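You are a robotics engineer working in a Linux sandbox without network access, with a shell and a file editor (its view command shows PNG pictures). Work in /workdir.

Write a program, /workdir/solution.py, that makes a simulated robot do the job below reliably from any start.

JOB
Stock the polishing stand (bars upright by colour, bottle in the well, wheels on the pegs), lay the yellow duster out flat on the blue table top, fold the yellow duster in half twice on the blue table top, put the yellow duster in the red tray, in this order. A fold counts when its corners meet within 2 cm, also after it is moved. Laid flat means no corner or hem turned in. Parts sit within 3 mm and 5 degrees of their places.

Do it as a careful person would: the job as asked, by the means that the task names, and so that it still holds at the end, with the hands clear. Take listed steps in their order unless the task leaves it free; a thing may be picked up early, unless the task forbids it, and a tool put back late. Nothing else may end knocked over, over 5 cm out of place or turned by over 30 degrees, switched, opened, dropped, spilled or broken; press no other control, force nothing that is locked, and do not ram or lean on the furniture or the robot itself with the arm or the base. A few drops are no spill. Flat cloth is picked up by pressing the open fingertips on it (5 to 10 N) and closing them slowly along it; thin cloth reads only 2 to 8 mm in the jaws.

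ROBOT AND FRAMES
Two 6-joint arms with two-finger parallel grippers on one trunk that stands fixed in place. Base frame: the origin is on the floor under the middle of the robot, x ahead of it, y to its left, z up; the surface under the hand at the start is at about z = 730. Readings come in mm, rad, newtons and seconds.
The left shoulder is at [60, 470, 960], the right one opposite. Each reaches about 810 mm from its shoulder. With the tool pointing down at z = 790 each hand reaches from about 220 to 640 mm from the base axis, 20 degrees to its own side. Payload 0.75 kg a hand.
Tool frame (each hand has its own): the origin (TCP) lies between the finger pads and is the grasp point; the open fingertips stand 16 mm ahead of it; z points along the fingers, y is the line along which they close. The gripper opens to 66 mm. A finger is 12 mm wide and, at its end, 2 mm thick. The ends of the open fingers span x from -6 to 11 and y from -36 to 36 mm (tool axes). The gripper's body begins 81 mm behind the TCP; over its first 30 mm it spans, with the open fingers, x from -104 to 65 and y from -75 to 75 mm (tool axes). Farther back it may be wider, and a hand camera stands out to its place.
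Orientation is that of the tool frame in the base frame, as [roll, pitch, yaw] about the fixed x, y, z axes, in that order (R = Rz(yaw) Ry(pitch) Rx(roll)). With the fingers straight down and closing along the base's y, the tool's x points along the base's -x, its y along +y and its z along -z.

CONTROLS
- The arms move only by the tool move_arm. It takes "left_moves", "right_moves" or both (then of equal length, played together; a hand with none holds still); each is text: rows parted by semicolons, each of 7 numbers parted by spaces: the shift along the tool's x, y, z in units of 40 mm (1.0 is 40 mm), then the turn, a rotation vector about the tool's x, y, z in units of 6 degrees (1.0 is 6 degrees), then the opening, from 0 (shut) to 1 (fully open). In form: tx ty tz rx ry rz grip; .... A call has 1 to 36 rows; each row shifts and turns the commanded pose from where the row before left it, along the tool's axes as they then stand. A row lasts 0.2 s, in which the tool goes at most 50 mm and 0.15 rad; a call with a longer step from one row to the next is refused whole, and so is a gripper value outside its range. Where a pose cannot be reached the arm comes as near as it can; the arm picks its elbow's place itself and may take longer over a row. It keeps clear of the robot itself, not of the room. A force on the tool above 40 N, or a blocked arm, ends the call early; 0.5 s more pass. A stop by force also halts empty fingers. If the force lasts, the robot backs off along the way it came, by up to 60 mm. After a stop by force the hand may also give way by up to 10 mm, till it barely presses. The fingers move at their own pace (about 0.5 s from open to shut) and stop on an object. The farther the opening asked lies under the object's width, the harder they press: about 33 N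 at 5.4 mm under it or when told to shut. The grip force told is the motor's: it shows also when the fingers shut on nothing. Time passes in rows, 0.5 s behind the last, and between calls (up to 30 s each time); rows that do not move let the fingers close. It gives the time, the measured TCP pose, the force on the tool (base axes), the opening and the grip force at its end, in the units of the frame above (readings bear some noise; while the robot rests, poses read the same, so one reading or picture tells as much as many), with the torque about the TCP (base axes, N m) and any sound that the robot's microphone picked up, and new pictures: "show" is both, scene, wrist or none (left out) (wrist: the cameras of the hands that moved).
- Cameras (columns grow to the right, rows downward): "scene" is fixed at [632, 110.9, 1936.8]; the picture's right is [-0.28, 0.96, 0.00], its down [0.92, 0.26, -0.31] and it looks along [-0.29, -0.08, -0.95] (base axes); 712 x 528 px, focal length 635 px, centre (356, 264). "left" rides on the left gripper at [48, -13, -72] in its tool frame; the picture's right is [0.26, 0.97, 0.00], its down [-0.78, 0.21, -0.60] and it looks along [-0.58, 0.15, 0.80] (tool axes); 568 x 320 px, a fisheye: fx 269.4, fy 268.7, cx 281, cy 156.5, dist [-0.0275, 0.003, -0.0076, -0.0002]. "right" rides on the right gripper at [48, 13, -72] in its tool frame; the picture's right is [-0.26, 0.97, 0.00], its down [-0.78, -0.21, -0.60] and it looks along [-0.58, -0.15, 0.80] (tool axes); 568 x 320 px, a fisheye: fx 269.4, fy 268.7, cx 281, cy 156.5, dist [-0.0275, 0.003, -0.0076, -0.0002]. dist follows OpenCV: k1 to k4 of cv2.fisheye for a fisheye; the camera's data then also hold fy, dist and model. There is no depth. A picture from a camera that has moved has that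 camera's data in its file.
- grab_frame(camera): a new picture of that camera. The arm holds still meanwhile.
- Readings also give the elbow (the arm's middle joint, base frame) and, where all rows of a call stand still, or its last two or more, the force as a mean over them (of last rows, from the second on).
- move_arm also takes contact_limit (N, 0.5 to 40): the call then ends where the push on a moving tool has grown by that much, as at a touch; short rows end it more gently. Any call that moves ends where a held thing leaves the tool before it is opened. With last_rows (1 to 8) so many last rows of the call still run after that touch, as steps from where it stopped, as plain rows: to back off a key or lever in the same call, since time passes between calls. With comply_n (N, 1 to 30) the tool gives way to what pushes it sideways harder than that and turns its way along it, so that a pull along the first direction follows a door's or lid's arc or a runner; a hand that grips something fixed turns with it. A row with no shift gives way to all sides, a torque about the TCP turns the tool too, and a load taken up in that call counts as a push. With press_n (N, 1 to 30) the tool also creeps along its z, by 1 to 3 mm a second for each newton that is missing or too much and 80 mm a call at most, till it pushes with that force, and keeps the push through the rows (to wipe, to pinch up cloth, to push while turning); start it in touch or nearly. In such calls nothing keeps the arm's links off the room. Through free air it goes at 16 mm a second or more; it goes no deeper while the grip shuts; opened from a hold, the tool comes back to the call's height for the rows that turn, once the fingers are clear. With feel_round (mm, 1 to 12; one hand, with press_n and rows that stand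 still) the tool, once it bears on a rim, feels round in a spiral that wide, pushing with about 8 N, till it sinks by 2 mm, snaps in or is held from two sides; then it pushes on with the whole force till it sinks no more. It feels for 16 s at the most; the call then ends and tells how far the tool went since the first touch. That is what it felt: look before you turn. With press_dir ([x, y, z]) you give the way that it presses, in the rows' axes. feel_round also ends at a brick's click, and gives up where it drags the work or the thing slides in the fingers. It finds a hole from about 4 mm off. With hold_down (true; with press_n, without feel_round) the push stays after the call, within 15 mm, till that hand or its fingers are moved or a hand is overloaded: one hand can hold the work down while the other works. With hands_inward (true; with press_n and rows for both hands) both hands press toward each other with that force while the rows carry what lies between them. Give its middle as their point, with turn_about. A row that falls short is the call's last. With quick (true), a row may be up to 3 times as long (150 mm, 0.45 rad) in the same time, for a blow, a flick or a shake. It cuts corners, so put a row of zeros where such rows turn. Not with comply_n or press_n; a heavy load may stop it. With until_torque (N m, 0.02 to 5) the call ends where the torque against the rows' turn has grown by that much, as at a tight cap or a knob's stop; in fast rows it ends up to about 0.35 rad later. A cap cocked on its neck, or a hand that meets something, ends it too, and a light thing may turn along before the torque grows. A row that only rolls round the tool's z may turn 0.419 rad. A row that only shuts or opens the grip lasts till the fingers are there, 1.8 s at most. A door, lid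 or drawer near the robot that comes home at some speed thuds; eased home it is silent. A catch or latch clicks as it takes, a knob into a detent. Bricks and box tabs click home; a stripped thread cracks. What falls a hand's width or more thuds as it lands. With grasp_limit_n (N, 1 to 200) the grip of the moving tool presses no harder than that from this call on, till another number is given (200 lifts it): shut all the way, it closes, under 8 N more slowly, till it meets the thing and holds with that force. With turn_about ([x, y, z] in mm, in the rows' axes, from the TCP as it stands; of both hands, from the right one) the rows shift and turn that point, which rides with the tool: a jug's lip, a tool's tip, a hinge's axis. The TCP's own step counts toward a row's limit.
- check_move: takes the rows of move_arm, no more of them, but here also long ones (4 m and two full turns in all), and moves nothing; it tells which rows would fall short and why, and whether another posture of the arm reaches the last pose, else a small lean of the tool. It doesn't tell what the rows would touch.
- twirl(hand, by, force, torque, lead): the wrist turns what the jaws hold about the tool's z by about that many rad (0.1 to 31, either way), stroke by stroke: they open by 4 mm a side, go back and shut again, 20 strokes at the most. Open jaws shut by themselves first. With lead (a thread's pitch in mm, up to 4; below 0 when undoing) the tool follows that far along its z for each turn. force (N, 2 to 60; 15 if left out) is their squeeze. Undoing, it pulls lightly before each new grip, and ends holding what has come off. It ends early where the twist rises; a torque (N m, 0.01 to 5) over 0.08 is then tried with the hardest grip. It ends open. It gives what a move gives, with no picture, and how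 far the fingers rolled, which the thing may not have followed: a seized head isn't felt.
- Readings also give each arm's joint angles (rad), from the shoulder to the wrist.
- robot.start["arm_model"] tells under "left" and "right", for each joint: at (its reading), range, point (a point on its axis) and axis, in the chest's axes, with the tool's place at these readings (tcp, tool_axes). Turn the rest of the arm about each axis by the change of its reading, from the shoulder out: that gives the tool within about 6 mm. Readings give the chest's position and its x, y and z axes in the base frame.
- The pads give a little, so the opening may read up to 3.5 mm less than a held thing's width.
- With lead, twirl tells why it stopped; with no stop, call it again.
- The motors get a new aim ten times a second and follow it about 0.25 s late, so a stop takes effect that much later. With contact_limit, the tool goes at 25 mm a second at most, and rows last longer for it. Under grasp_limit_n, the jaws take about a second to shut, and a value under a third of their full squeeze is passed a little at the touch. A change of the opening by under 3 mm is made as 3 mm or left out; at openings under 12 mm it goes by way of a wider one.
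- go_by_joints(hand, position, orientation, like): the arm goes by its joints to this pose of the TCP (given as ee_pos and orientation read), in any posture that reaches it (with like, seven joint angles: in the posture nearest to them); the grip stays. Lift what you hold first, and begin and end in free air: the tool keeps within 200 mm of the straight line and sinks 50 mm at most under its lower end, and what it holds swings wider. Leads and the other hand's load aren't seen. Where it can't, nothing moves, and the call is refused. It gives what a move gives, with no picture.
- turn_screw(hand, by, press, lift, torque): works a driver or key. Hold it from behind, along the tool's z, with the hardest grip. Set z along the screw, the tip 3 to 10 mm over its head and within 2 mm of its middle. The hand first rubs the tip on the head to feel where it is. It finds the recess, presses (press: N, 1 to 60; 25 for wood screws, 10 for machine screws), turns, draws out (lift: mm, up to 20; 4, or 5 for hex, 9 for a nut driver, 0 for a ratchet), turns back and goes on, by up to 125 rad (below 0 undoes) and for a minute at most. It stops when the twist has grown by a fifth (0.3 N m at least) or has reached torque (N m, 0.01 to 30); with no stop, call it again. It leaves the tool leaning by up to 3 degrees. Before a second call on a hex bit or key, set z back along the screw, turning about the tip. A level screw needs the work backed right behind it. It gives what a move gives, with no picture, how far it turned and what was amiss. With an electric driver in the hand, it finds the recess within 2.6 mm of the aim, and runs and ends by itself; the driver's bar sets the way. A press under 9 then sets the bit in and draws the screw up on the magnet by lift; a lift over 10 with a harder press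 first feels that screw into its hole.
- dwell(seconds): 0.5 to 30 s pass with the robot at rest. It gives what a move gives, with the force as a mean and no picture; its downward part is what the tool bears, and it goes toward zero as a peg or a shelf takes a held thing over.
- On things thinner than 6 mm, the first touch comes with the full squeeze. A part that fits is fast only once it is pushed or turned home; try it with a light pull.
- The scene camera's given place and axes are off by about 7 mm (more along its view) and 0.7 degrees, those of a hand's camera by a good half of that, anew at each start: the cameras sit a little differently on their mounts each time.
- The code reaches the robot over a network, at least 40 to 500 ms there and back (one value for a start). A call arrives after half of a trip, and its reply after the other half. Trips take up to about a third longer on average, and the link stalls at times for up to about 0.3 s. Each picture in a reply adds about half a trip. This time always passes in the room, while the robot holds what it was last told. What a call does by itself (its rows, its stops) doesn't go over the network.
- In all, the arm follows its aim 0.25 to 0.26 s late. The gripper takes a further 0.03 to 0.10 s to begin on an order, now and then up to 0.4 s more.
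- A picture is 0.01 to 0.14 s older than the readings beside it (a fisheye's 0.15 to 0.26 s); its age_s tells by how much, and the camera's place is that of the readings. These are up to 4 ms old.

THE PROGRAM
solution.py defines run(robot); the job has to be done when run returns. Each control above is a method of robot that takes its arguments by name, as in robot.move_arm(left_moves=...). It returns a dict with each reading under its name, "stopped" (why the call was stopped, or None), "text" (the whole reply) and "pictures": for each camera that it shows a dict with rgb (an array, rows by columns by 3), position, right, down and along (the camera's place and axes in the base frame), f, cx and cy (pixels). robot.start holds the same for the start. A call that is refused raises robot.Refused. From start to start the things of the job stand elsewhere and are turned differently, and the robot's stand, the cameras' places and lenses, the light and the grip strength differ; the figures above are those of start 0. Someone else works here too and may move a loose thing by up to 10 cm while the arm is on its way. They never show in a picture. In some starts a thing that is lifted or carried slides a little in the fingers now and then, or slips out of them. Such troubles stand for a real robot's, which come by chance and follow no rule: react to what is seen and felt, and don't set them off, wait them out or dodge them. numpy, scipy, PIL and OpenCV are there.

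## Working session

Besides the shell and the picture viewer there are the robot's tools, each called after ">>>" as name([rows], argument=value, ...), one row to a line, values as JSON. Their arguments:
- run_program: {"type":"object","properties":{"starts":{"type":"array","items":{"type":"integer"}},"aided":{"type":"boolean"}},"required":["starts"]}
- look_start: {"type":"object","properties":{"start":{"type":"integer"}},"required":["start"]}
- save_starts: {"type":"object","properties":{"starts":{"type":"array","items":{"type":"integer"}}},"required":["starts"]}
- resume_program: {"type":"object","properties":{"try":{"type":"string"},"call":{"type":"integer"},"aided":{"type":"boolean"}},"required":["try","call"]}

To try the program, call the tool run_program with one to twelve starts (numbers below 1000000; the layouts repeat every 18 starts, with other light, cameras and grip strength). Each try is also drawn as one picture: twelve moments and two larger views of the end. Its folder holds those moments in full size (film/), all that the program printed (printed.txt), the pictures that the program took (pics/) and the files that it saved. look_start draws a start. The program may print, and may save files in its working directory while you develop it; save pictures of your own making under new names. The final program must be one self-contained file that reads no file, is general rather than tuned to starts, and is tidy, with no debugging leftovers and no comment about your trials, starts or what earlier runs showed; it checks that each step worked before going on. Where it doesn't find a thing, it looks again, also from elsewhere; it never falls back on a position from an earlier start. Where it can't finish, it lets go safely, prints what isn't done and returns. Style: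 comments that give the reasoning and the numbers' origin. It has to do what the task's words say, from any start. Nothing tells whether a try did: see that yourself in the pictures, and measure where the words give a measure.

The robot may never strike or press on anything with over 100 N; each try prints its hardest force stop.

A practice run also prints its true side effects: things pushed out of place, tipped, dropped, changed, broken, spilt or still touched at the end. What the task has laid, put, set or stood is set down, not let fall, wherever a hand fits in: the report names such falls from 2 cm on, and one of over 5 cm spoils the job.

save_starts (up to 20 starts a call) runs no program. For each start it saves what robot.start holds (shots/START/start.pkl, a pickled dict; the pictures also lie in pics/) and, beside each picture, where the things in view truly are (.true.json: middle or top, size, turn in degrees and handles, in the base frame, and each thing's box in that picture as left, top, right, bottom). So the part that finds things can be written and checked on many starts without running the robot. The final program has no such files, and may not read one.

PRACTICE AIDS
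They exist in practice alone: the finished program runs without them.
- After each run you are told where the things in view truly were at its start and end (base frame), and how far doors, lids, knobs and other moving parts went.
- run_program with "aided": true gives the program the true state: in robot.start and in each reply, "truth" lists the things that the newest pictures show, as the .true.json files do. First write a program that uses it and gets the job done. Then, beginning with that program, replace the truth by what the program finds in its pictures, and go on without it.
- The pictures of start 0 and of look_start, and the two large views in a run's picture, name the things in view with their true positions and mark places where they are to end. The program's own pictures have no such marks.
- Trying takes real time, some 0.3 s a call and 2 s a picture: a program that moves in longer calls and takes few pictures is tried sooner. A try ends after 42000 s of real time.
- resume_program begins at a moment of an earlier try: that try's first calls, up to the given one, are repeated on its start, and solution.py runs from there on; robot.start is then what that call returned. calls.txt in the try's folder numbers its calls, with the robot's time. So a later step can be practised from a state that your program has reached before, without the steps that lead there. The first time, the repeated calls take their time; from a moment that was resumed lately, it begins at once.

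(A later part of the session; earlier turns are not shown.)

View /workdir/v/a.png

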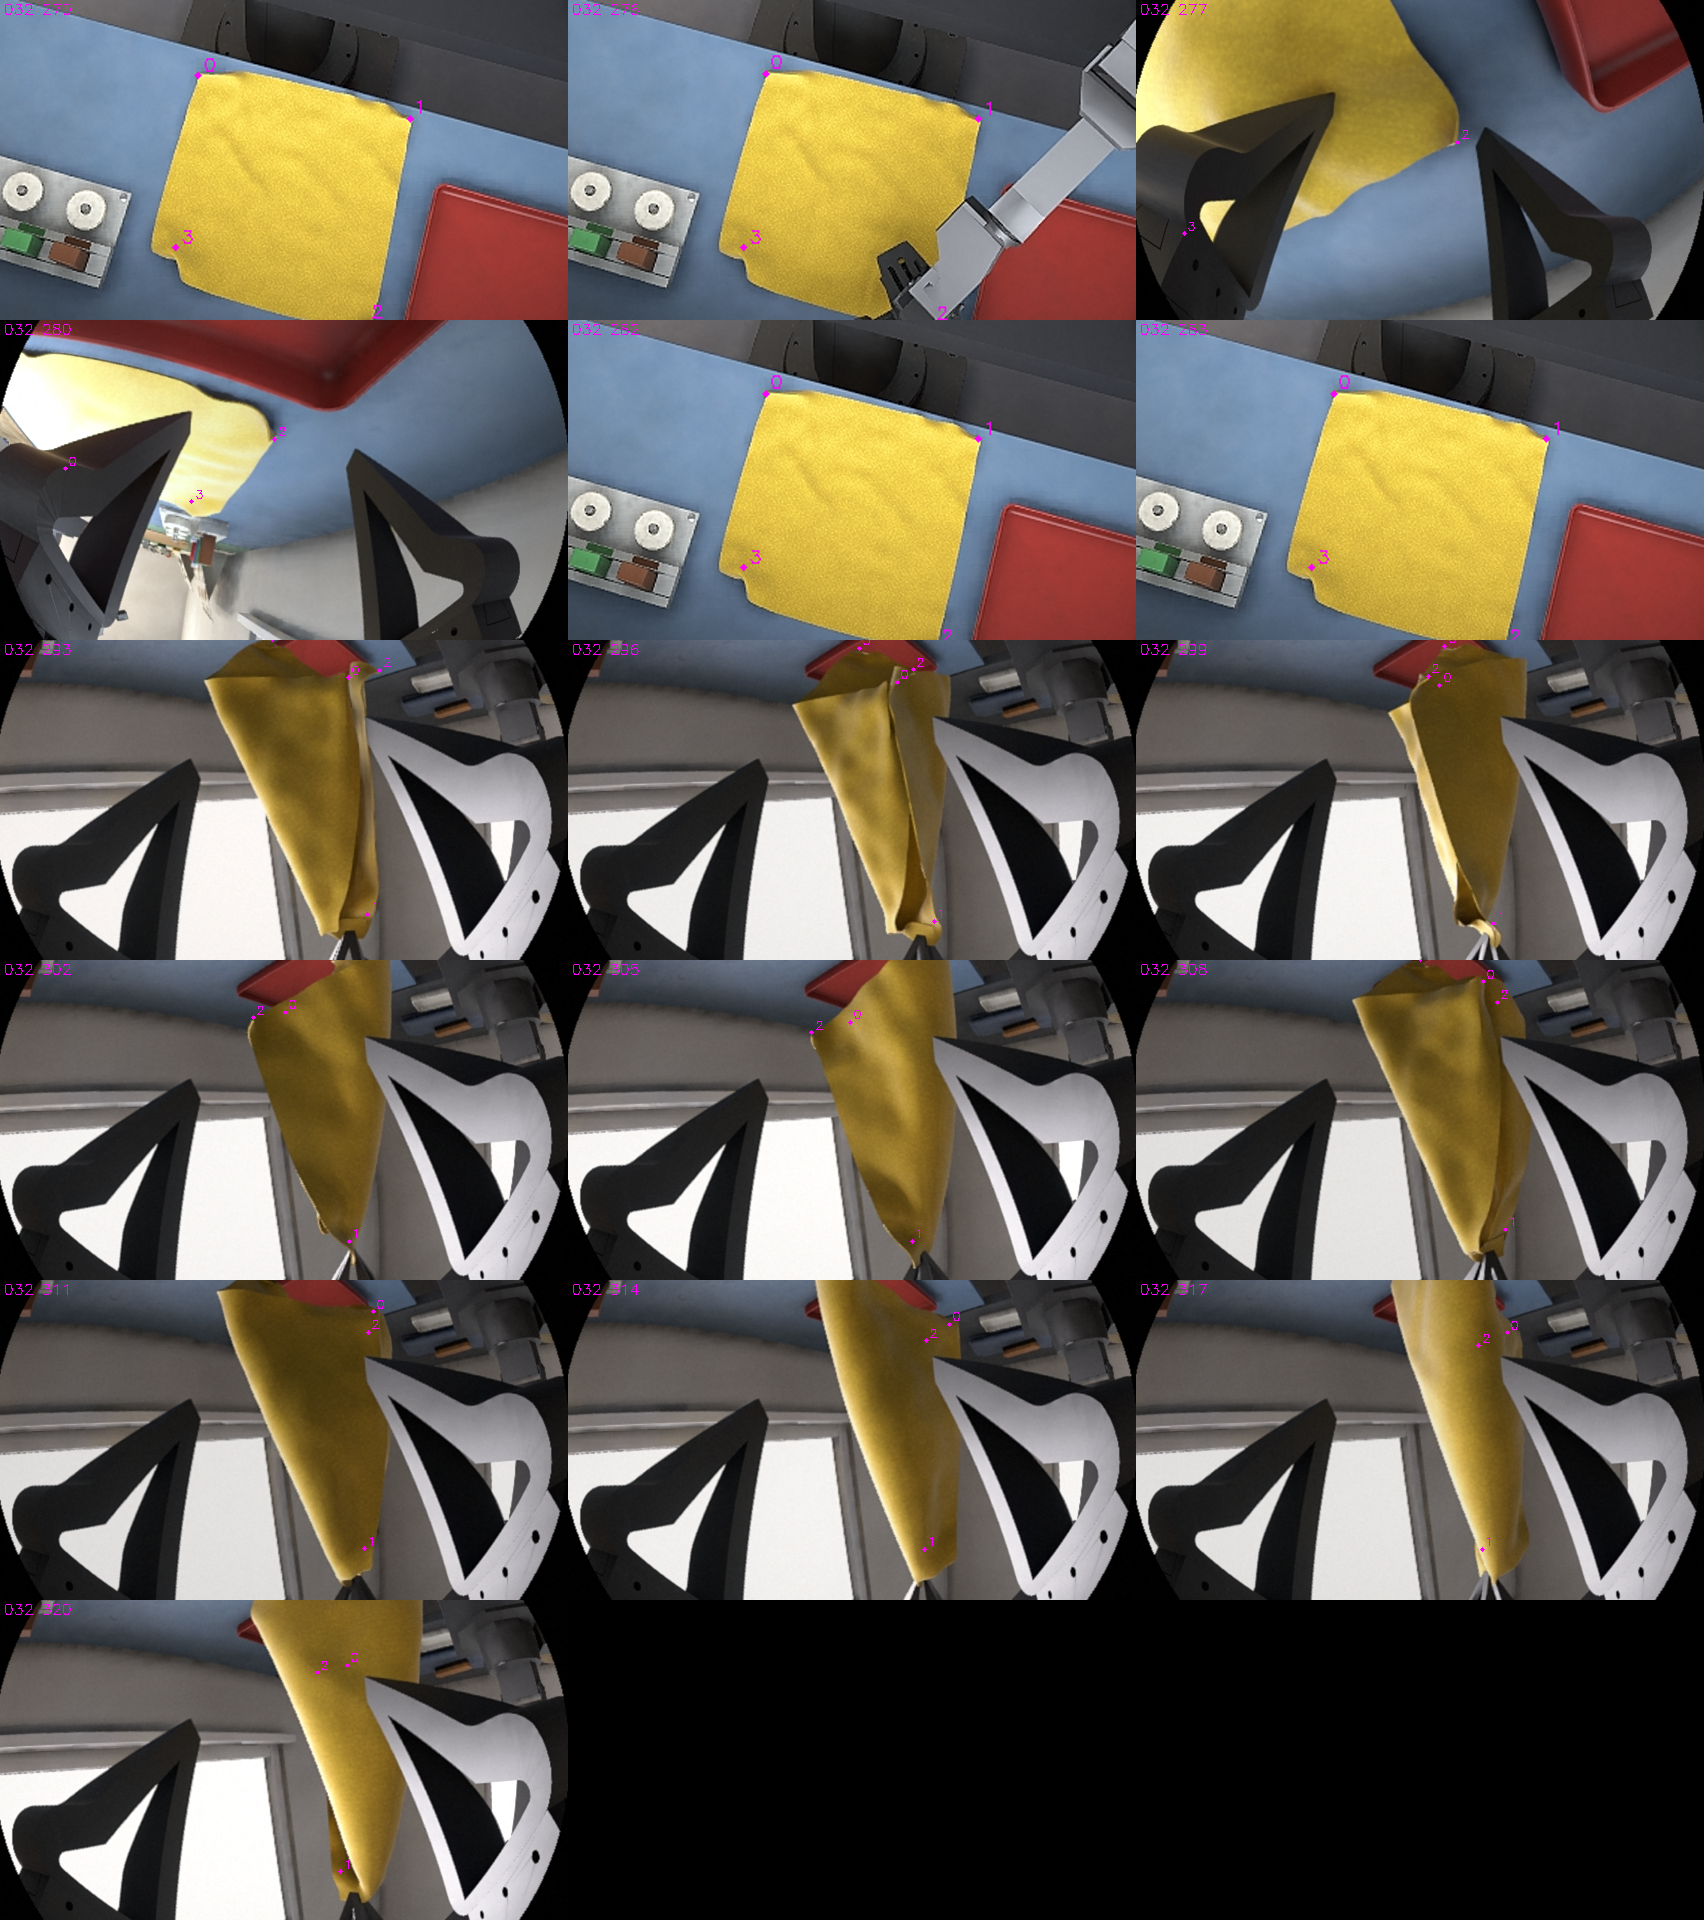

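```bash
cd /workdir
cat > dev/main_g3.py <<'E'
def state(w, tag):
    w.look(); return cloth_truth(w, tag)
def run(robot):
    w = restore(Folder, robot, resumed(robot))
    try:
        L, R = w.left, w.right
        cloth = w.duster(); c = cloth_truth(w, 'start')
        hem = [h for h in cloth.hems() if norm(h.corner.point - c[0, :2]) < 20 and h.way[1] > 0.8][0]
        a = hem.corner.point + 15 * hem.way + 12 * hem.inward
        p = cloth.nearest(hem.corner.point + 120 * hem.way) + 14 * hem.inward
        pair = w.best_pair(w.pinch_options(L, p, hem.way, (0,), 32), w.pinch_options(R, a, hem.way, (0,), 32))
        apart = w.pinch_both(*pair[1:], 32) - 2
        note('apart', apart)
        mid = np.array([400., 0.])
        w.carry_both([at((330, 0), 150), at(mid, 330), at(mid, 340)], apart); state(w, 'hung'); w.look(L)
        w.hold_still({L: 0.}, 4, grasp_limit_n=2); note('grip', w.robot.last['left_gripper_force'], L.width, w.robot.last['right_gripper_force'], R.width)
        for k in range(6):
            apart += 26
            m = mid + (0, 13 * (k + 1))
            w.carry_both([at(m - (0, 6), 340), at(m, 340)], apart, 8)
            c = state(w, 'slid'); w.look(L)
            note('apart', norm(tips(L) - tips(R)), 'to 0', norm(c[0] + (0, 0, 730) - tips(R)), 'to 1', c[1] + (0, 0, 730) - tips(L), L.width, R.width, L.force, R.force, w.robot.last['left_gripper_force'], w.robot.last['right_gripper_force'])
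        w.hold_still({L: 0.}, 3, grasp_limit_n=200)
        w.lay_back(apart - 3, w.bed[1]); w.release(); state(w, 'end')
    except Exception:
        note(traceback.format_exc())
E
./b.sh main_g3
```

```text
(no output)
```

>>> resume_program(try="030_start0", call=269, aided=true)

```text
start 0: the program ran to its end; ended at 670 s after 1 calls; force stops 0; side effects: none; picture: runs/033_start0/film.png
truly, at the start (base frame, mm): compound bar middle [380.0, -221.0, 766.0], turned -118.0 degrees; compound bar middle [386.0, -277.0, 766.0], turned 44.0 degrees; compound bar middle [316.0, 28.0, 766.0], turned 109.0 degrees; felt wheel middle [332.0, -69.0, 739.0], turned 58.0 degrees; felt wheel middle [305.0, -216.0, 739.0], turned 76.0 degrees; felt wheel middle [303.0, -331.0, 739.0], turned 110.0 degrees; polish bottle middle [433.0, -381.0, 770.0], turned -48.0 degrees; yellow duster middle [505.0, 97.0, 750.0], its own corners [[527.0, 59.0, 731.0], [508.0, -37.0, 733.0], [458.0, 104.0, 799.0], [561.0, 197.0, 731.0]], 30% lying open; blue table top top [493.0, 80.0, 730.0], turned 90.0 degrees; red tray top [450.0, 375.0, 734.0], turned 90.0 degrees; red tray middle [450.0, 375.0, 742.0], turned -90.0 degrees
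truly, at the end (base frame, mm): compound bar middle [562.0, -142.0, 774.0], turned -91.0 degrees; compound bar middle [563.0, -201.0, 774.0], turned 90.0 degrees; compound bar middle [562.0, -262.0, 774.0], turned 89.0 degrees; felt wheel middle [501.0, -146.0, 747.0], turned 20.0 degrees; felt wheel middle [500.0, -314.0, 747.0], turned 46.0 degrees; felt wheel middle [500.0, -230.0, 747.0], turned 102.0 degrees; polish bottle middle [561.0, -330.0, 778.0], turned 3.0 degrees; yellow duster middle [407.0, 83.0, 732.0], its own corners [[285.0, -66.0, 733.0], [266.0, 220.0, 731.0], [537.0, 224.0, 752.0], [510.0, -28.0, 732.0]], 96% lying open; blue table top top [493.0, 80.0, 730.0], turned 90.0 degrees; red tray top [450.0, 375.0, 734.0], turned 90.0 degrees; brown spares box left lid wing middle [332.0, -685.0, 731.0], turned to 0.0 degrees (shut 90.0, open 0.0); white tray middle [192.0, 682.0, 740.0], turned 0.0 degrees; brown spares box left back ear middle [322.0, -795.0, 731.0], turned to 0.0 degrees (shut 90.0, open 0.0); brown spares box lid middle [428.0, -688.0, 731.0], turned to 0.0 degrees (shut 90.0, open 0.0); brown spares box lid flap middle [428.0, -587.0, 731.0], turned to 0.0 degrees (shut 90.0, open 0.0); clothes brush middle [202.0, 870.0, 778.0], turned 14.0 degrees
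truly, parts that move: brown spares box left lid wing turns from 90 (shut) to 0 (open) degrees: 0 at the start, 0 to 0 on the way, 0 at the end; brown spares box left back ear turns from 90 (shut) to 0 (open) degrees: 0 at the start, 0 to 0 on the way, 0 at the end; brown spares box lid turns from 90 (shut) to 0 (open) degrees: 0 at the start, 0 to 0 on the way, 0 at the end; brown spares box lid flap turns from 90 (shut) to 0 (open) degrees: 0 at the start, 0 to 0 on the way, 0 at the end
```

```bash
cd /workdir && cut -c1-190 runs/033_start0/out.txt; python3 dev/raw.py 4 0.8 033:all
```

```text
[0 0s 0w] resumed /workdir/runs/030_start0/ck269.pkl 0.37
[270 0s 1w] start CLOTH [[285, -66, 3], [266, 220, 1], [537, 224, 22], [510, -28, 2]] sides [287, 272, 254, 228] top 22.00 open 0.96
[270 0s 1w] Traceback (most recent call last):
  File "solution.py", line 2241, in run
    apart = w.pinch_both(*pair[1:], 32) - 2
                          ~~~~^^^^
TypeError: 'NoneType' object is not subscriptable
```

View /workdir/v/a.png

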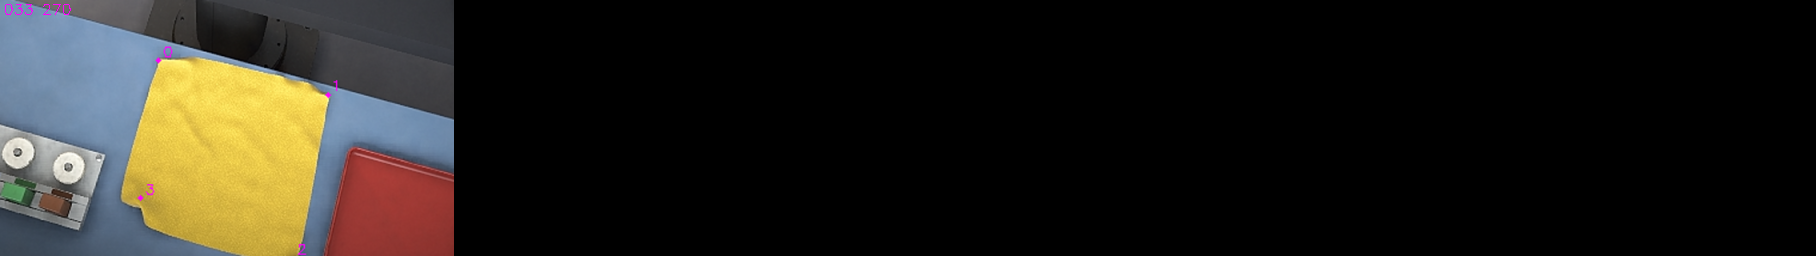

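```bash
cd /workdir/dev && python3 - <<'E'
from dry import *
w=restore('/workdir/runs/030_start0/ck269.pkl'); L,R=w.left,w.right
cloth=cloth_in(load('/workdir/runs/033_start0/v270.pkl'))
hem=[h for h in cloth.hems() if norm(h.corner.point-(285,-66))<20 and h.way[1]>0.8][0]
a = hem.corner.point + 15 * hem.way + 12 * hem.inward
for d in (90,105,120,135,150):
    p = cloth.nearest(hem.corner.point + d * hem.way) + 14 * hem.inward
    ol,orr=w.pinch_options(L, p, hem.way, (0,), 32), w.pinch_options(R, a, hem.way, (0,), 32)
    g=hands_gaps([q for _,q in ol],[q for _,q in orr])
    pr=w.best_pair(ol,orr)
    print(d,a,p,len(ol),len(orr),g.max(),pr and pr[0])
print([(round(heading_of(q)/DEG),round(q.R[1,2],2)) for _,q in ol]);print([(round(heading_of(q)/DEG),round(q.R[1,2],2)) for _,q in orr])
E
```

```text
90 [291.4 -46.9] [273.9  25.8] 4 22 -40.559974471526345 None
105 [291.4 -46.9] [273.   41.7] 4 22 -27.759323982910587 None
120 [291.4 -46.9] [272.5  55.6] 4 22 -29.35515027174361 None
135 [291.4 -46.9] [272.3  71.6] 4 22 -15.103687645437873 None
150 [291.4 -46.9] [272.   85.6] 5 22 -2.1871218777180133 None
[(-77, np.float64(0.49)), (-77, np.float64(0.4)), (-77, np.float64(0.3)), (-77, np.float64(0.2)), (-77, np.float64(0.1))]
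[(103, np.float64(-0.4)), (103, np.float64(-0.3)), (103, np.float64(-0.2)), (103, np.float64(-0.1)), (103, np.float64(0.0)), (103, np.float64(0.1)), (103, np.float64(0.2)), (103, np.float64(0.3)), (103, np.float64(0.4)), (103, np.float64(0.49)), (103, np.float64(0.57)), (-77, np.float64(0.57)), (-77, np.float64(0.49)), (-77, np.float64(0.4)), (-77, np.float64(0.3)), (-77, np.float64(0.2)), (-77, np.float64(0.1)), (-77, np.float64(0.0)), (-77, np.float64(-0.1)), (-77, np.float64(-0.2)), (-77, np.float64(-0.3)), (-77, np.float64(-0.4))]
```

```bash
cd /workdir && python3 - <<'E'
s=open('dev/main_g3.py').read()
s=s.replace("        cloth = w.duster(); c =","""        pose = w.pinch_pose(L, np.array([470., 100.]), X, (0,), 66)
        w.fly(L, hovering(pose, 75), opening=66); w.go(L, hovering(pose, 18), speed=15); w.play({L: [pose.raised(9)]}); w.press(L, 3, 8)
        w.play({L: line(L.pose, L.pose.moved((65, 0, 0)), 8)}, pressing=True, press_n=3, press_dir=list(L.aim_R.T @ -UP))
        w.go(L, hovering(L.pose, FLIGHT)); w.park()
        cloth = w.duster(); c =""")
open('dev/main_g3.py','w').write(s)
E
./b.sh main_g3; cd dev; python3 - <<'E'
from dry import *
w=restore('/workdir/runs/030_start0/ck269.pkl'); L,R=w.left,w.right
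way=rot_z(98*DEG)[:2,0]
for x in (330,345):
  a=np.array([x+6,-47.])
  for d in (75,90,105,120):
    p=a+d*way
    ol,orr=w.pinch_options(L, p, way, (0,), 32), w.pinch_options(R, a, way, (0,), 32)
    g=hands_gaps([q for _,q in ol],[q for _,q in orr]); pr=w.best_pair(ol,orr)
    print(d,a,p,len(ol),len(orr),g.max(),pr and pr[0])
E
```

```text
75 [336. -47.] [325.6  27.3] 9 20 34.88764288889957 1.023940026558589
90 [336. -47.] [323.5  42.1] 10 20 49.88764288889955 0.7491427089083698
105 [336. -47.] [321.4  57. ] 10 20 64.88764288889958 0.47450907201613224
120 [336. -47.] [319.3  71.8] 11 20 79.88764288889955 0.22198476216999374
75 [351. -47.] [340.6  27.3] 9 20 34.887642888899556 0.8950681829063363
90 [351. -47.] [338.5  42.1] 9 20 49.88764288889954 0.4084794827032392
105 [351. -47.] [336.4  57. ] 10 20 64.88764288889956 0.19976461503701481
120 [351. -47.] [334.3  71.8] 10 20 79.88764288889953 -0.05263662124547308
```

>>> resume_program(try="030_start0", call=269, aided=true)

```text
start 0: the program ran to its end; ended at 729 s after 25 calls; force stops 0; side effects: duster is still touched; picture: runs/034_start0/film.png
truly, at the start (base frame, mm): compound bar middle [380.0, -221.0, 766.0], turned -118.0 degrees; compound bar middle [386.0, -277.0, 766.0], turned 44.0 degrees; compound bar middle [316.0, 28.0, 766.0], turned 109.0 degrees; felt wheel middle [332.0, -69.0, 739.0], turned 58.0 degrees; felt wheel middle [305.0, -216.0, 739.0], turned 76.0 degrees; felt wheel middle [303.0, -331.0, 739.0], turned 110.0 degrees; polish bottle middle [433.0, -381.0, 770.0], turned -48.0 degrees; yellow duster middle [505.0, 97.0, 750.0], its own corners [[527.0, 59.0, 731.0], [508.0, -37.0, 733.0], [458.0, 104.0, 799.0], [561.0, 197.0, 731.0]], 30%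 lying open; blue table top top [493.0, 80.0, 730.0], turned 90.0 degrees; red tray top [450.0, 375.0, 734.0], turned 90.0 degrees; red tray middle [450.0, 375.0, 742.0], turned -90.0 degrees
truly, at the end (base frame, mm): compound bar middle [562.0, -142.0, 774.0], turned -91.0 degrees; compound bar middle [563.0, -201.0, 774.0], turned 90.0 degrees; compound bar middle [562.0, -262.0, 774.0], turned 89.0 degrees; felt wheel middle [501.0, -146.0, 747.0], turned 20.0 degrees; felt wheel middle [500.0, -314.0, 747.0], turned 46.0 degrees; felt wheel middle [500.0, -230.0, 747.0], turned 102.0 degrees; polish bottle middle [561.0, -330.0, 778.0], turned 3.0 degrees; yellow duster middle [404.0, 52.0, 931.0], its own corners [[397.0, -57.0, 1065.0], [420.0, 59.0, 940.0], [421.0, 142.0, 782.0], [379.0, -48.0, 834.0]], 13% lying open; blue table top top [493.0, 80.0, 730.0], turned 90.0 degrees; red tray top [450.0, 375.0, 734.0], turned 90.0 degrees
truly, parts that move: brown spares box left lid wing turns from 90 (shut) to 0 (open) degrees: 0 at the start, 0 to 0 on the way, 0 at the end; brown spares box left back ear turns from 90 (shut) to 0 (open) degrees: 0 at the start, 0 to 0 on the way, 0 at the end; brown spares box lid turns from 90 (shut) to 0 (open) degrees: 0 at the start, 0 to 0 on the way, 0 at the end; brown spares box lid flap turns from 90 (shut) to 0 (open) degrees: 0 at the start, 0 to 0 on the way, 0 at the end; brown spares box back wall turns from 90 (shut) to 0 (open) degrees: -0 at the start, -0 to -0 on the way, -0 at the end
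```

```bash
cd /workdir && cut -c1-190 runs/034_start0/out.txt; python3 dev/raw.py 4 0.8 034:all
```

```text
[0 0s 0w] resumed /workdir/runs/030_start0/ck269.pkl 0.37
[277 689s 25w] start CLOTH [[301, -48, 3], [319, 240, 1], [593, 211, 22], [530, -37, 6]] sides [289, 276, 256, 229] top 22.00 open 0.96
[281 700s 35w] pressed right [315.5 -27.9 735.9] [2.3 4.9 5.8] [-3.5 -5.1  8.9] heading 86.41 lean 24.00
[282 703s 43w] pinched right [4.4 6.  6.4] [ 0.1 -1.3  9.6] 3.80
[286 714s 66w] pressed left [314.   69.  734.5] [ 3.3 -3.7  4.4] [-2.7  4.3  8.2] heading 86.41 lean 24.00
[287 716s 75w] pinched left [ 4.8 -4.9  4.3] [-1.6  2.9  9.5] 2.20
[287 716s 75w] apart 92.59
[289 722s 94w] hung CLOTH [[383, -65, 326], [388, 27, 212], [383, 137, 49], [359, -64, 97]] sides [147, 197, 208, 230] top 345.00 open 0.14
[291 725s 103w] grip 3.50 2.70 33.00 2.20
[293 727s 113w] slid CLOTH [[397, -57, 335], [420, 59, 209], [420, 143, 52], [381, -50, 104]] sides [173, 178, 204, 232] top 353.00 open 0.13
[294 727s 115w] Traceback (most recent call last):
  File "solution.py", line 2255, in run
    note('apart', norm(tips(L) - tips(R)), 'to 0', norm(c[0] + (0, 0, 730) - tips(R)), 'to 1', c[1] + (0, 0, 730) - tips(L), L.width, R.width, L.force, R.force, w.robot.last['left_gripper_fo
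                                                                                                                                                                 ~~~~~~~~~~~~^^^^^^^^^^^^^^^^^
KeyError: 'left_gripper_force'
```

View /workdir/v/a.png

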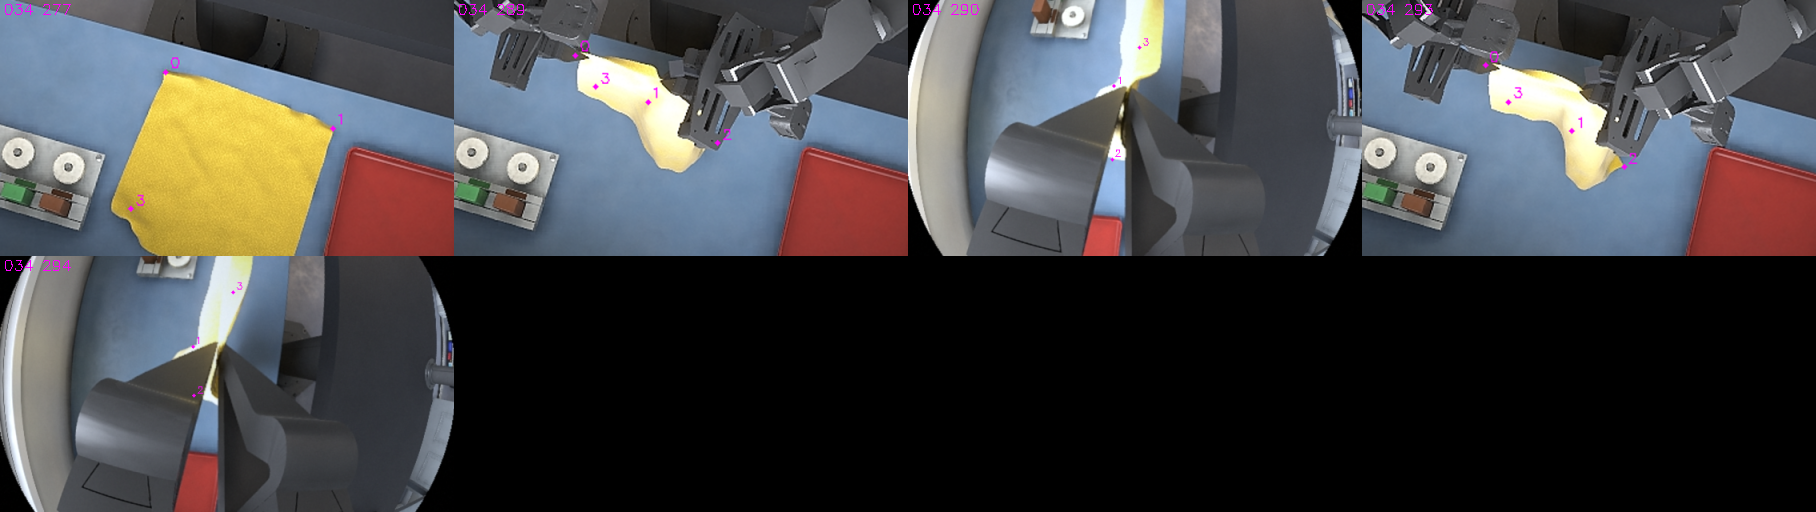

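```bash
cd /workdir && sed -i "s/, w.robot.last\['left_gripper_force'\], w.robot.last\['right_gripper_force'\])$/)/" dev/main_g3.py && grep -n gripper_force dev/main_g3.py | cut -c1-80; ./b.sh main_g3
```

```text
20:        w.hold_still({L: 0.}, 4, grasp_limit_n=2); note('grip', w.robot.last[
```

>>> resume_program(try="030_start0", call=269, aided=true)

```text
start 0: the program ran to its end; ended at 741 s after 29 calls; force stops 0; side effects: duster is still touched; picture: runs/035_start0/film.png
truly, at the start (base frame, mm): compound bar middle [380.0, -221.0, 766.0], turned -118.0 degrees; compound bar middle [386.0, -277.0, 766.0], turned 44.0 degrees; compound bar middle [316.0, 28.0, 766.0], turned 109.0 degrees; felt wheel middle [332.0, -69.0, 739.0], turned 58.0 degrees; felt wheel middle [305.0, -216.0, 739.0], turned 76.0 degrees; felt wheel middle [303.0, -331.0, 739.0], turned 110.0 degrees; polish bottle middle [433.0, -381.0, 770.0], turned -48.0 degrees; yellow duster middle [505.0, 97.0, 750.0], its own corners [[527.0, 59.0, 731.0], [508.0, -37.0, 733.0], [458.0, 104.0, 799.0], [561.0, 197.0, 731.0]], 30% lying open; blue table top top [493.0, 80.0, 730.0], turned 90.0 degrees; red tray top [450.0, 375.0, 734.0], turned 90.0 degrees; red tray middle [450.0, 375.0, 742.0], turned -90.0 degrees
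truly, at the end (base frame, mm): compound bar middle [562.0, -142.0, 774.0], turned -91.0 degrees; compound bar middle [563.0, -201.0, 774.0], turned 90.0 degrees; compound bar middle [562.0, -262.0, 774.0], turned 89.0 degrees; felt wheel middle [501.0, -146.0, 747.0], turned 20.0 degrees; felt wheel middle [500.0, -314.0, 747.0], turned 46.0 degrees; felt wheel middle [500.0, -230.0, 747.0], turned 102.0 degrees; polish bottle middle [561.0, -330.0, 778.0], turned 3.0 degrees; yellow duster middle [422.0, -41.0, 879.0], its own corners [[412.0, -69.0, 1070.0], [418.0, -28.0, 819.0], [465.0, -97.0, 745.0], [390.0, -89.0, 822.0]], 13% lying open; blue table top top [493.0, 80.0, 730.0], turned 90.0 degrees; red tray top [450.0, 375.0, 734.0], turned 90.0 degrees; red tray middle [450.0, 375.0, 742.0], turned -90.0 degrees
truly, parts that move: brown spares box left lid wing turns from 90 (shut) to 0 (open) degrees: 0 at the start, 0 to 0 on the way, 0 at the end; brown spares box left back ear turns from 90 (shut) to 0 (open) degrees: 0 at the start, 0 to 0 on the way, 0 at the end; brown spares box lid turns from 90 (shut) to 0 (open) degrees: 0 at the start, 0 to 0 on the way, 0 at the end; brown spares box lid flap turns from 90 (shut) to 0 (open) degrees: 0 at the start, 0 to 0 on the way, 0 at the end; brown spares box back wall turns from 90 (shut) to 0 (open) degrees: -0 at the start, -0 to -0 on the way, -0 at the end
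```

```bash
cd /workdir && cut -c1-190 runs/035_start0/out.txt | tail -n +7; python3 dev/raw.py 4 0.8 035:all
```

```text
[287 722s 86w] apart 92.40
[289 727s 104w] hung CLOTH [[390, -69, 328], [399, 33, 192], [428, 111, 40], [370, -54, 84]] sides [170, 173, 180, 245] top 344.00 open 0.13
[291 730s 112w] grip 3.60 2.70 9.20 2.70
[293 733s 124w] slid CLOTH [[397, -56, 336], [415, 63, 203], [414, 147, 55], [376, -31, 91]] sides [179, 170, 186, 247] top 352.00 open 0.13
[294 733s 128w] apart 110.87 to 0 14.30 to 1 [  17.8   -5.1 -140.4] 2.70 2.70 [ 9.4 -9.7  1.9] [-7.2 -4.  -4.7]
[296 737s 139w] slid CLOTH [[394, -53, 337], [414, 79, 205], [413, 168, 58], [370, -26, 87]] sides [188, 172, 201, 253] top 349.00 open 0.13
[297 737s 141w] apart 128.11 to 0 14.64 to 1 [  20.7  -10.4 -135.6] 2.90 2.70 [-3.2 -5.1 -4.4] [-7.4 -2.2 -4.9]
[298 741s 150w] STOP stopped in row 6 (left hand): the held thing left the tool; the comman
[298 741s 150w] Traceback (most recent call last):
  File "solution.py", line 2253, in run
    w.carry_both([at(m - (0, 6), 340), at(m, 340)], apart, 8)
    ~~~~~~~~~~~~^^^^^^^^^^^^^^^^^^^^^^^^^^^^^^^^^^^^^^^^^^^^^
  File "solution.py", line 1780, in carry_both
    self.bear(paths)
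    ~~~~~~~~~^^^^^^^
  File "solution.py", line 1784, in bear
    raise Lost
<run_path>.Lost
```

View /workdir/v/a.png

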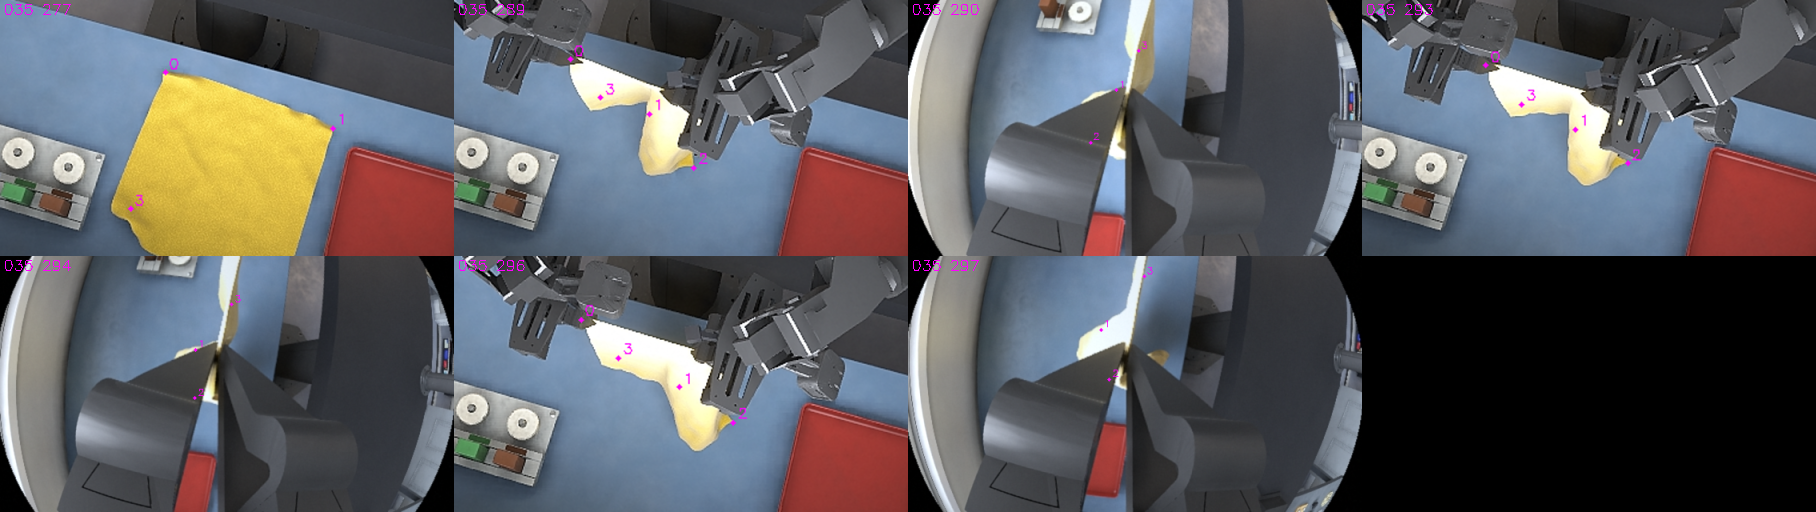

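```bash
cd /workdir
cd dev && python3 - <<'E'
from dry import *
w=restore('/workdir/runs/030_start0/ck269.pkl'); L,R=w.left,w.right
for arm in (L,R):
  for hd in ((0,-20,-45,-70,-90) if arm is L else (0,20,45,70,90)):
    for ml in (36,48):
      row=[]
      for x in (270,330,400,470,520,550,580):
        ys=[y for y in range(-400,400,5) if any(min(arm.room(p),arm.room(hovering(p,75)))>0.02 for p in (tips_at(at((x,y),0),hd*DEG,l*DEG) for l in range(0,ml+1,6)))]
        row.append((min(ys) if arm is L else max(ys)) if ys else None)
      print(arm.name,hd,ml,row)
E
```

```text
left 0 36 [-95, -80, -55, -20, 10, 35, 60]
left 0 48 [-95, -80, -55, -25, 5, 25, 50]
left -20 36 [-135, -120, -95, -60, -25, 0, 25]
left -20 48 [-135, -125, -105, -70, -40, -20, 5]
left -45 36 [-175, -155, -125, -85, -50, -20, 10]
left -45 48 [-185, -170, -145, -100, -60, -35, -5]
left -70 36 [-190, -170, -130, -80, -35, 0, 45]
left -70 48 [-200, -180, -145, -100, -55, -20, 20]
left -90 36 [-180, -155, -110, -50, 10, 55, 115]
left -90 48 [-200, -170, -125, -60, 5, 50, 110]
right 0 36 [95, 80, 55, 20, -10, -35, -60]
right 0 48 [95, 80, 55, 25, -5, -25, -50]
right 20 36 [135, 120, 95, 60, 25, 0, -25]
right 20 48 [135, 125, 105, 70, 40, 20, -5]
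right 45 36 [175, 155, 125, 85, 50, 20, -10]
right 45 48 [185, 170, 145, 100, 60, 35, 5]
right 70 36 [190, 170, 130, 80, 35, 0, -45]
right 70 48 [200, 180, 145, 100, 55, 20, -20]
right 90 36 [180, 155, 110, 50, -10, -55, -115]
right 90 48 [200, 170, 125, 60, -5, -50, -110]
```

```bash
cd /workdir && cat > dev/main_g4.py <<'E'
def state(w, tag):
    w.park(); w.look(); return cloth_truth(w, tag)
def side_peek(w, arm, spot, yaw, lean):
    try: return peek(w, arm, spot, yaw, lean, 45)
    except Exception: note(traceback.format_exc())
def any_pose(w, spot, along, turns, span):
    for arm in w.arms:
        pose = w.pinch_pose(arm, spot, along, turns, span)
        if pose: return arm, pose
def touch(w, arm, pose, opening, force):
    w.fly(arm, hovering(pose, 75), opening=opening)
    w.go(arm, hovering(pose, 18), speed=15); w.play({arm: [pose.raised(9)]}); w.press(arm, force, 8); note('touch', arm.name, tips(arm))
def iron2(w, pin, out, wide=64., tilt=2.5):
    arm, pose = any_pose(w, pin + 7 * out, left_of(out), (0, 10, -10), 14)
    R = rot(tilt * DEG * np.cross(np.r_[out, 0], UP)) @ pose.R; pose = Pose(pose(PINCH) - R @ PINCH, R)
    touch(w, arm, pose, 14, 5); w.look(arm)
    here = arm.pose; widths = np.arange(19, wide + 1, 5.)
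    w.play({arm: [here.moved(np.r_[out * (k - 14) / 2, 0]) for k in widths]}, {arm: widths}, pressing=True, press_n=5, press_dir=list(arm.aim_R.T @ -UP))
    note('ironed', tips(arm)); w.look(arm)
    w.go(arm, hovering(arm.pose, 70), speed=15)
def run(robot):
    w = restore(Folder, robot, resumed(robot))
    try:
        c = state(w, 'start'); L, R = w.left, w.right
        out = unit(c[3, :2] - c[:, :2].mean(0))
        arm, pose = any_pose(w, c[3, :2] + 6 * out, out, (0, 15, -15, 30, -30), 0)
        touch(w, arm, pose, 0, 4)
        w.play({arm: line(arm.pose, arm.pose.moved(np.r_[-35 * out, 0]), 6)}, pressing=True, press_n=4, press_dir=list(arm.aim_R.T @ -UP))
        w.go(arm, hovering(arm.pose, 70), speed=15)
        c = state(w, 'rolled')
        pose = w.pinch_pose(L, np.array([460., 120.]), X, (0,), 66); touch(w, L, pose, 66, 3)
        w.play({L: line(L.pose, L.pose.moved((45, -20, 0)), 8)}, pressing=True, press_n=3, press_dir=list(L.aim_R.T @ -UP))
        w.go(L, hovering(L.pose, FLIGHT)); c = state(w, 'shifted')
        cloth = w.duster(); hem, grip, exact = w.best_grip(cloth, True); note(hem.corner.point, hem.end, exact)
        w.sweep_out(w.pinch_both(*grip, HEM_SPAN) - 3); w.release(); c = state(w, 'flipped')
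        for k in (3, 1, 0):
            cloth = w.duster(); r = cloth.rectangle(); p = min(r, key=lambda p: norm(p - c[k, :2])); out = unit(p - r.mean(0))
            side_peek(w, L, c[k, :2], -40, 10)
            depth = max(0, (p - c[k, :2]) @ out); note('corner', k, p, c[k], depth)
            try: iron2(w, p - (depth + 24) * out, out)
            except TypeError: note('no pose')
            side_peek(w, L, c[k, :2], -40, 10); c = state(w, 'ironed %d' % k)
    except Exception:
        note(traceback.format_exc())
E
./b.sh main_g4
```

```text
(no output)
```

>>> resume_program(try="030_start0", call=269, aided=true)

```text
start 0: the program ran to its end; ended at 853 s after 76 calls; force stops 0; side effects: none; picture: runs/036_start0/film.png
truly, at the start (base frame, mm): compound bar middle [380.0, -221.0, 766.0], turned -118.0 degrees; compound bar middle [386.0, -277.0, 766.0], turned 44.0 degrees; compound bar middle [316.0, 28.0, 766.0], turned 109.0 degrees; felt wheel middle [332.0, -69.0, 739.0], turned 58.0 degrees; felt wheel middle [305.0, -216.0, 739.0], turned 76.0 degrees; felt wheel middle [303.0, -331.0, 739.0], turned 110.0 degrees; polish bottle middle [433.0, -381.0, 770.0], turned -48.0 degrees; yellow duster middle [505.0, 97.0, 750.0], its own corners [[527.0, 59.0, 731.0], [508.0, -37.0, 733.0], [458.0, 104.0, 799.0], [561.0, 197.0, 731.0]], 30% lying open; blue table top top [493.0, 80.0, 730.0], turned 90.0 degrees; red tray top [450.0, 375.0, 734.0], turned 90.0 degrees; red tray middle [450.0, 375.0, 742.0], turned -90.0 degrees
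truly, at the end (base frame, mm): compound bar middle [562.0, -142.0, 774.0], turned -91.0 degrees; compound bar middle [563.0, -201.0, 774.0], turned 90.0 degrees; compound bar middle [562.0, -262.0, 774.0], turned 89.0 degrees; felt wheel middle [501.0, -146.0, 747.0], turned 20.0 degrees; felt wheel middle [500.0, -314.0, 747.0], turned 46.0 degrees; felt wheel middle [500.0, -230.0, 747.0], turned 102.0 degrees; polish bottle middle [561.0, -330.0, 778.0], turned 3.0 degrees; yellow duster middle [492.0, 96.0, 734.0], its own corners [[583.0, -35.0, 737.0], [603.0, 228.0, 739.0], [339.0, 229.0, 731.0], [381.0, -55.0, 749.0]], 83% lying open; blue table top top [493.0, 80.0, 730.0], turned 90.0 degrees; red tray top [450.0, 375.0, 734.0], turned 90.0 degrees; brown spares box left lid wing middle [332.0, -685.0, 731.0], turned to 0.0 degrees (shut 90.0, open 0.0); white tray middle [192.0, 682.0, 740.0], turned 0.0 degrees; brown spares box lid flap middle [428.0, -587.0, 731.0], turned to 0.0 degrees (shut 90.0, open 0.0); brown spares box lid middle [428.0, -688.0, 731.0], turned to 0.0 degrees (shut 90.0, open 0.0); brown spares box left back ear middle [322.0, -795.0, 731.0], turned to 0.0 degrees (shut 90.0, open 0.0); brown spares box back wall middle [428.0, -795.0, 731.0], turned to -0.0 degrees (shut 90.0, open 0.0)
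truly, parts that move: brown spares box left lid wing turns from 90 (shut) to 0 (open) degrees: 0 at the start, 0 to 0 on the way, 0 at the end; brown spares box left back ear turns from 90 (shut) to 0 (open) degrees: 0 at the start, 0 to 0 on the way, 0 at the end; brown spares box lid turns from 90 (shut) to 0 (open) degrees: 0 at the start, 0 to 0 on the way, 0 at the end; brown spares box lid flap turns from 90 (shut) to 0 (open) degrees: 0 at the start, 0 to 0 on the way, 0 at the end; brown spares box back wall turns from 90 (shut) to 0 (open) degrees: -0 at the start, -0 to -0 on the way, -0 at the end; brown spares box right lid wing turns from 90 (shut) to 0 (open) degrees: 0 at the start, 0 to 0 on the way, 0 at the end
```

```bash
cd /workdir && cut -c1-190 runs/036_start0/out.txt; python3 dev/raw.py 4 0.8 036:all
```

```text
[0 0s 0w] resumed /workdir/runs/030_start0/ck269.pkl 0.37
[270 0s 1w] start CLOTH [[285, -66, 3], [266, 220, 1], [537, 224, 22], [510, -28, 2]] sides [287, 272, 254, 228] top 22.00 open 0.96
[274 680s 15w] touch left [517.2 -34.8 736.5]
[278 691s 31w] rolled CLOTH [[280, -72, 3], [266, 219, 1], [537, 221, 23], [507, -29, 1]] sides [291, 272, 253, 231] top 23.00 open 0.96
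[282 702s 41w] touch left [463.5 117.3 733.2]
[286 711s 61w] shifted CLOTH [[283, -54, 3], [323, 233, 1], [588, 184, 23], [514, -50, 1]] sides [290, 270, 246, 231] top 23.00 open 0.94
[287 711s 63w] [282.3 -53.7] [322.9 234. ] True
[291 724s 74w] pressed left [332.1 215.8 732.4] [ 1.1 -1.6  2.4] [-2.4  2.7 10. ] heading -98.04 lean 0.00
[292 731s 98w] pinched left [ 2.3 -2.4  2.6] [-3.   2.8  9.3] 3.50
[296 742s 137w] pressed right [294.4 -40.  733.4] [0.9 1.3 3.4] [-3.4 -5.   9.9] heading 81.96 lean 0.00
[297 749s 167w] pinched right [2.5 1.2 3.6] [-3.8 -4.2  8. ] 4.50
[299 754s 188w] sheet CLOTH [[247, -64, 266], [255, 220, 273], [286, 224, 19], [226, -24, 27]] sides [284, 256, 255, 243] top 286.00 open 0.11
[303 766s 225w] laid CLOTH [[582, -35, 6], [599, 218, 3], [342, 231, 1], [397, -35, 19]] sides [254, 257, 272, 185] top 28.00 open 0.82
[308 782s 243w] flipped CLOTH [[582, -35, 6], [603, 226, 9], [341, 231, 1], [397, -35, 19]] sides [262, 262, 272, 185] top 30.00 open 0.83
[311 789s 248w] corner 3 [365.4 -64.5] [397. -35.  19.] 42.19
[315 796s 256w] touch left [401.8 -18.4 733.3]
[317 800s 268w] ironed [393.5 -36.6 734.6]
[323 810s 280w] ironed 3 CLOTH [[583, -35, 7], [604, 226, 9], [338, 229, 1], [382, -55, 19]] sides [262, 266, 288, 202] top 30.00 open 0.83
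[326 816s 286w] corner 1 [578.7 252.5] [604. 226.   9.] 8.14
[330 824s 293w] touch left [567.9 228.5 735.2]
[332 828s 302w] ironed [578.9 242.6 736.3]
[338 837s 314w] ironed 1 CLOTH [[583, -35, 7], [603, 228, 9], [339, 229, 1], [381, -55, 19]] sides [264, 264, 288, 203] top 30.00 open 0.83
[341 844s 319w] corner 0 [615.4 -33.8] [583. -35.   7.] 23.27
[341 844s 319w] no pose
[345 852s 324w] ironed 0 CLOTH [[583, -35, 7], [603, 228, 9], [339, 229, 1], [381, -55, 19]] sides [264, 264, 288, 203] top 30.00 open 0.83
```

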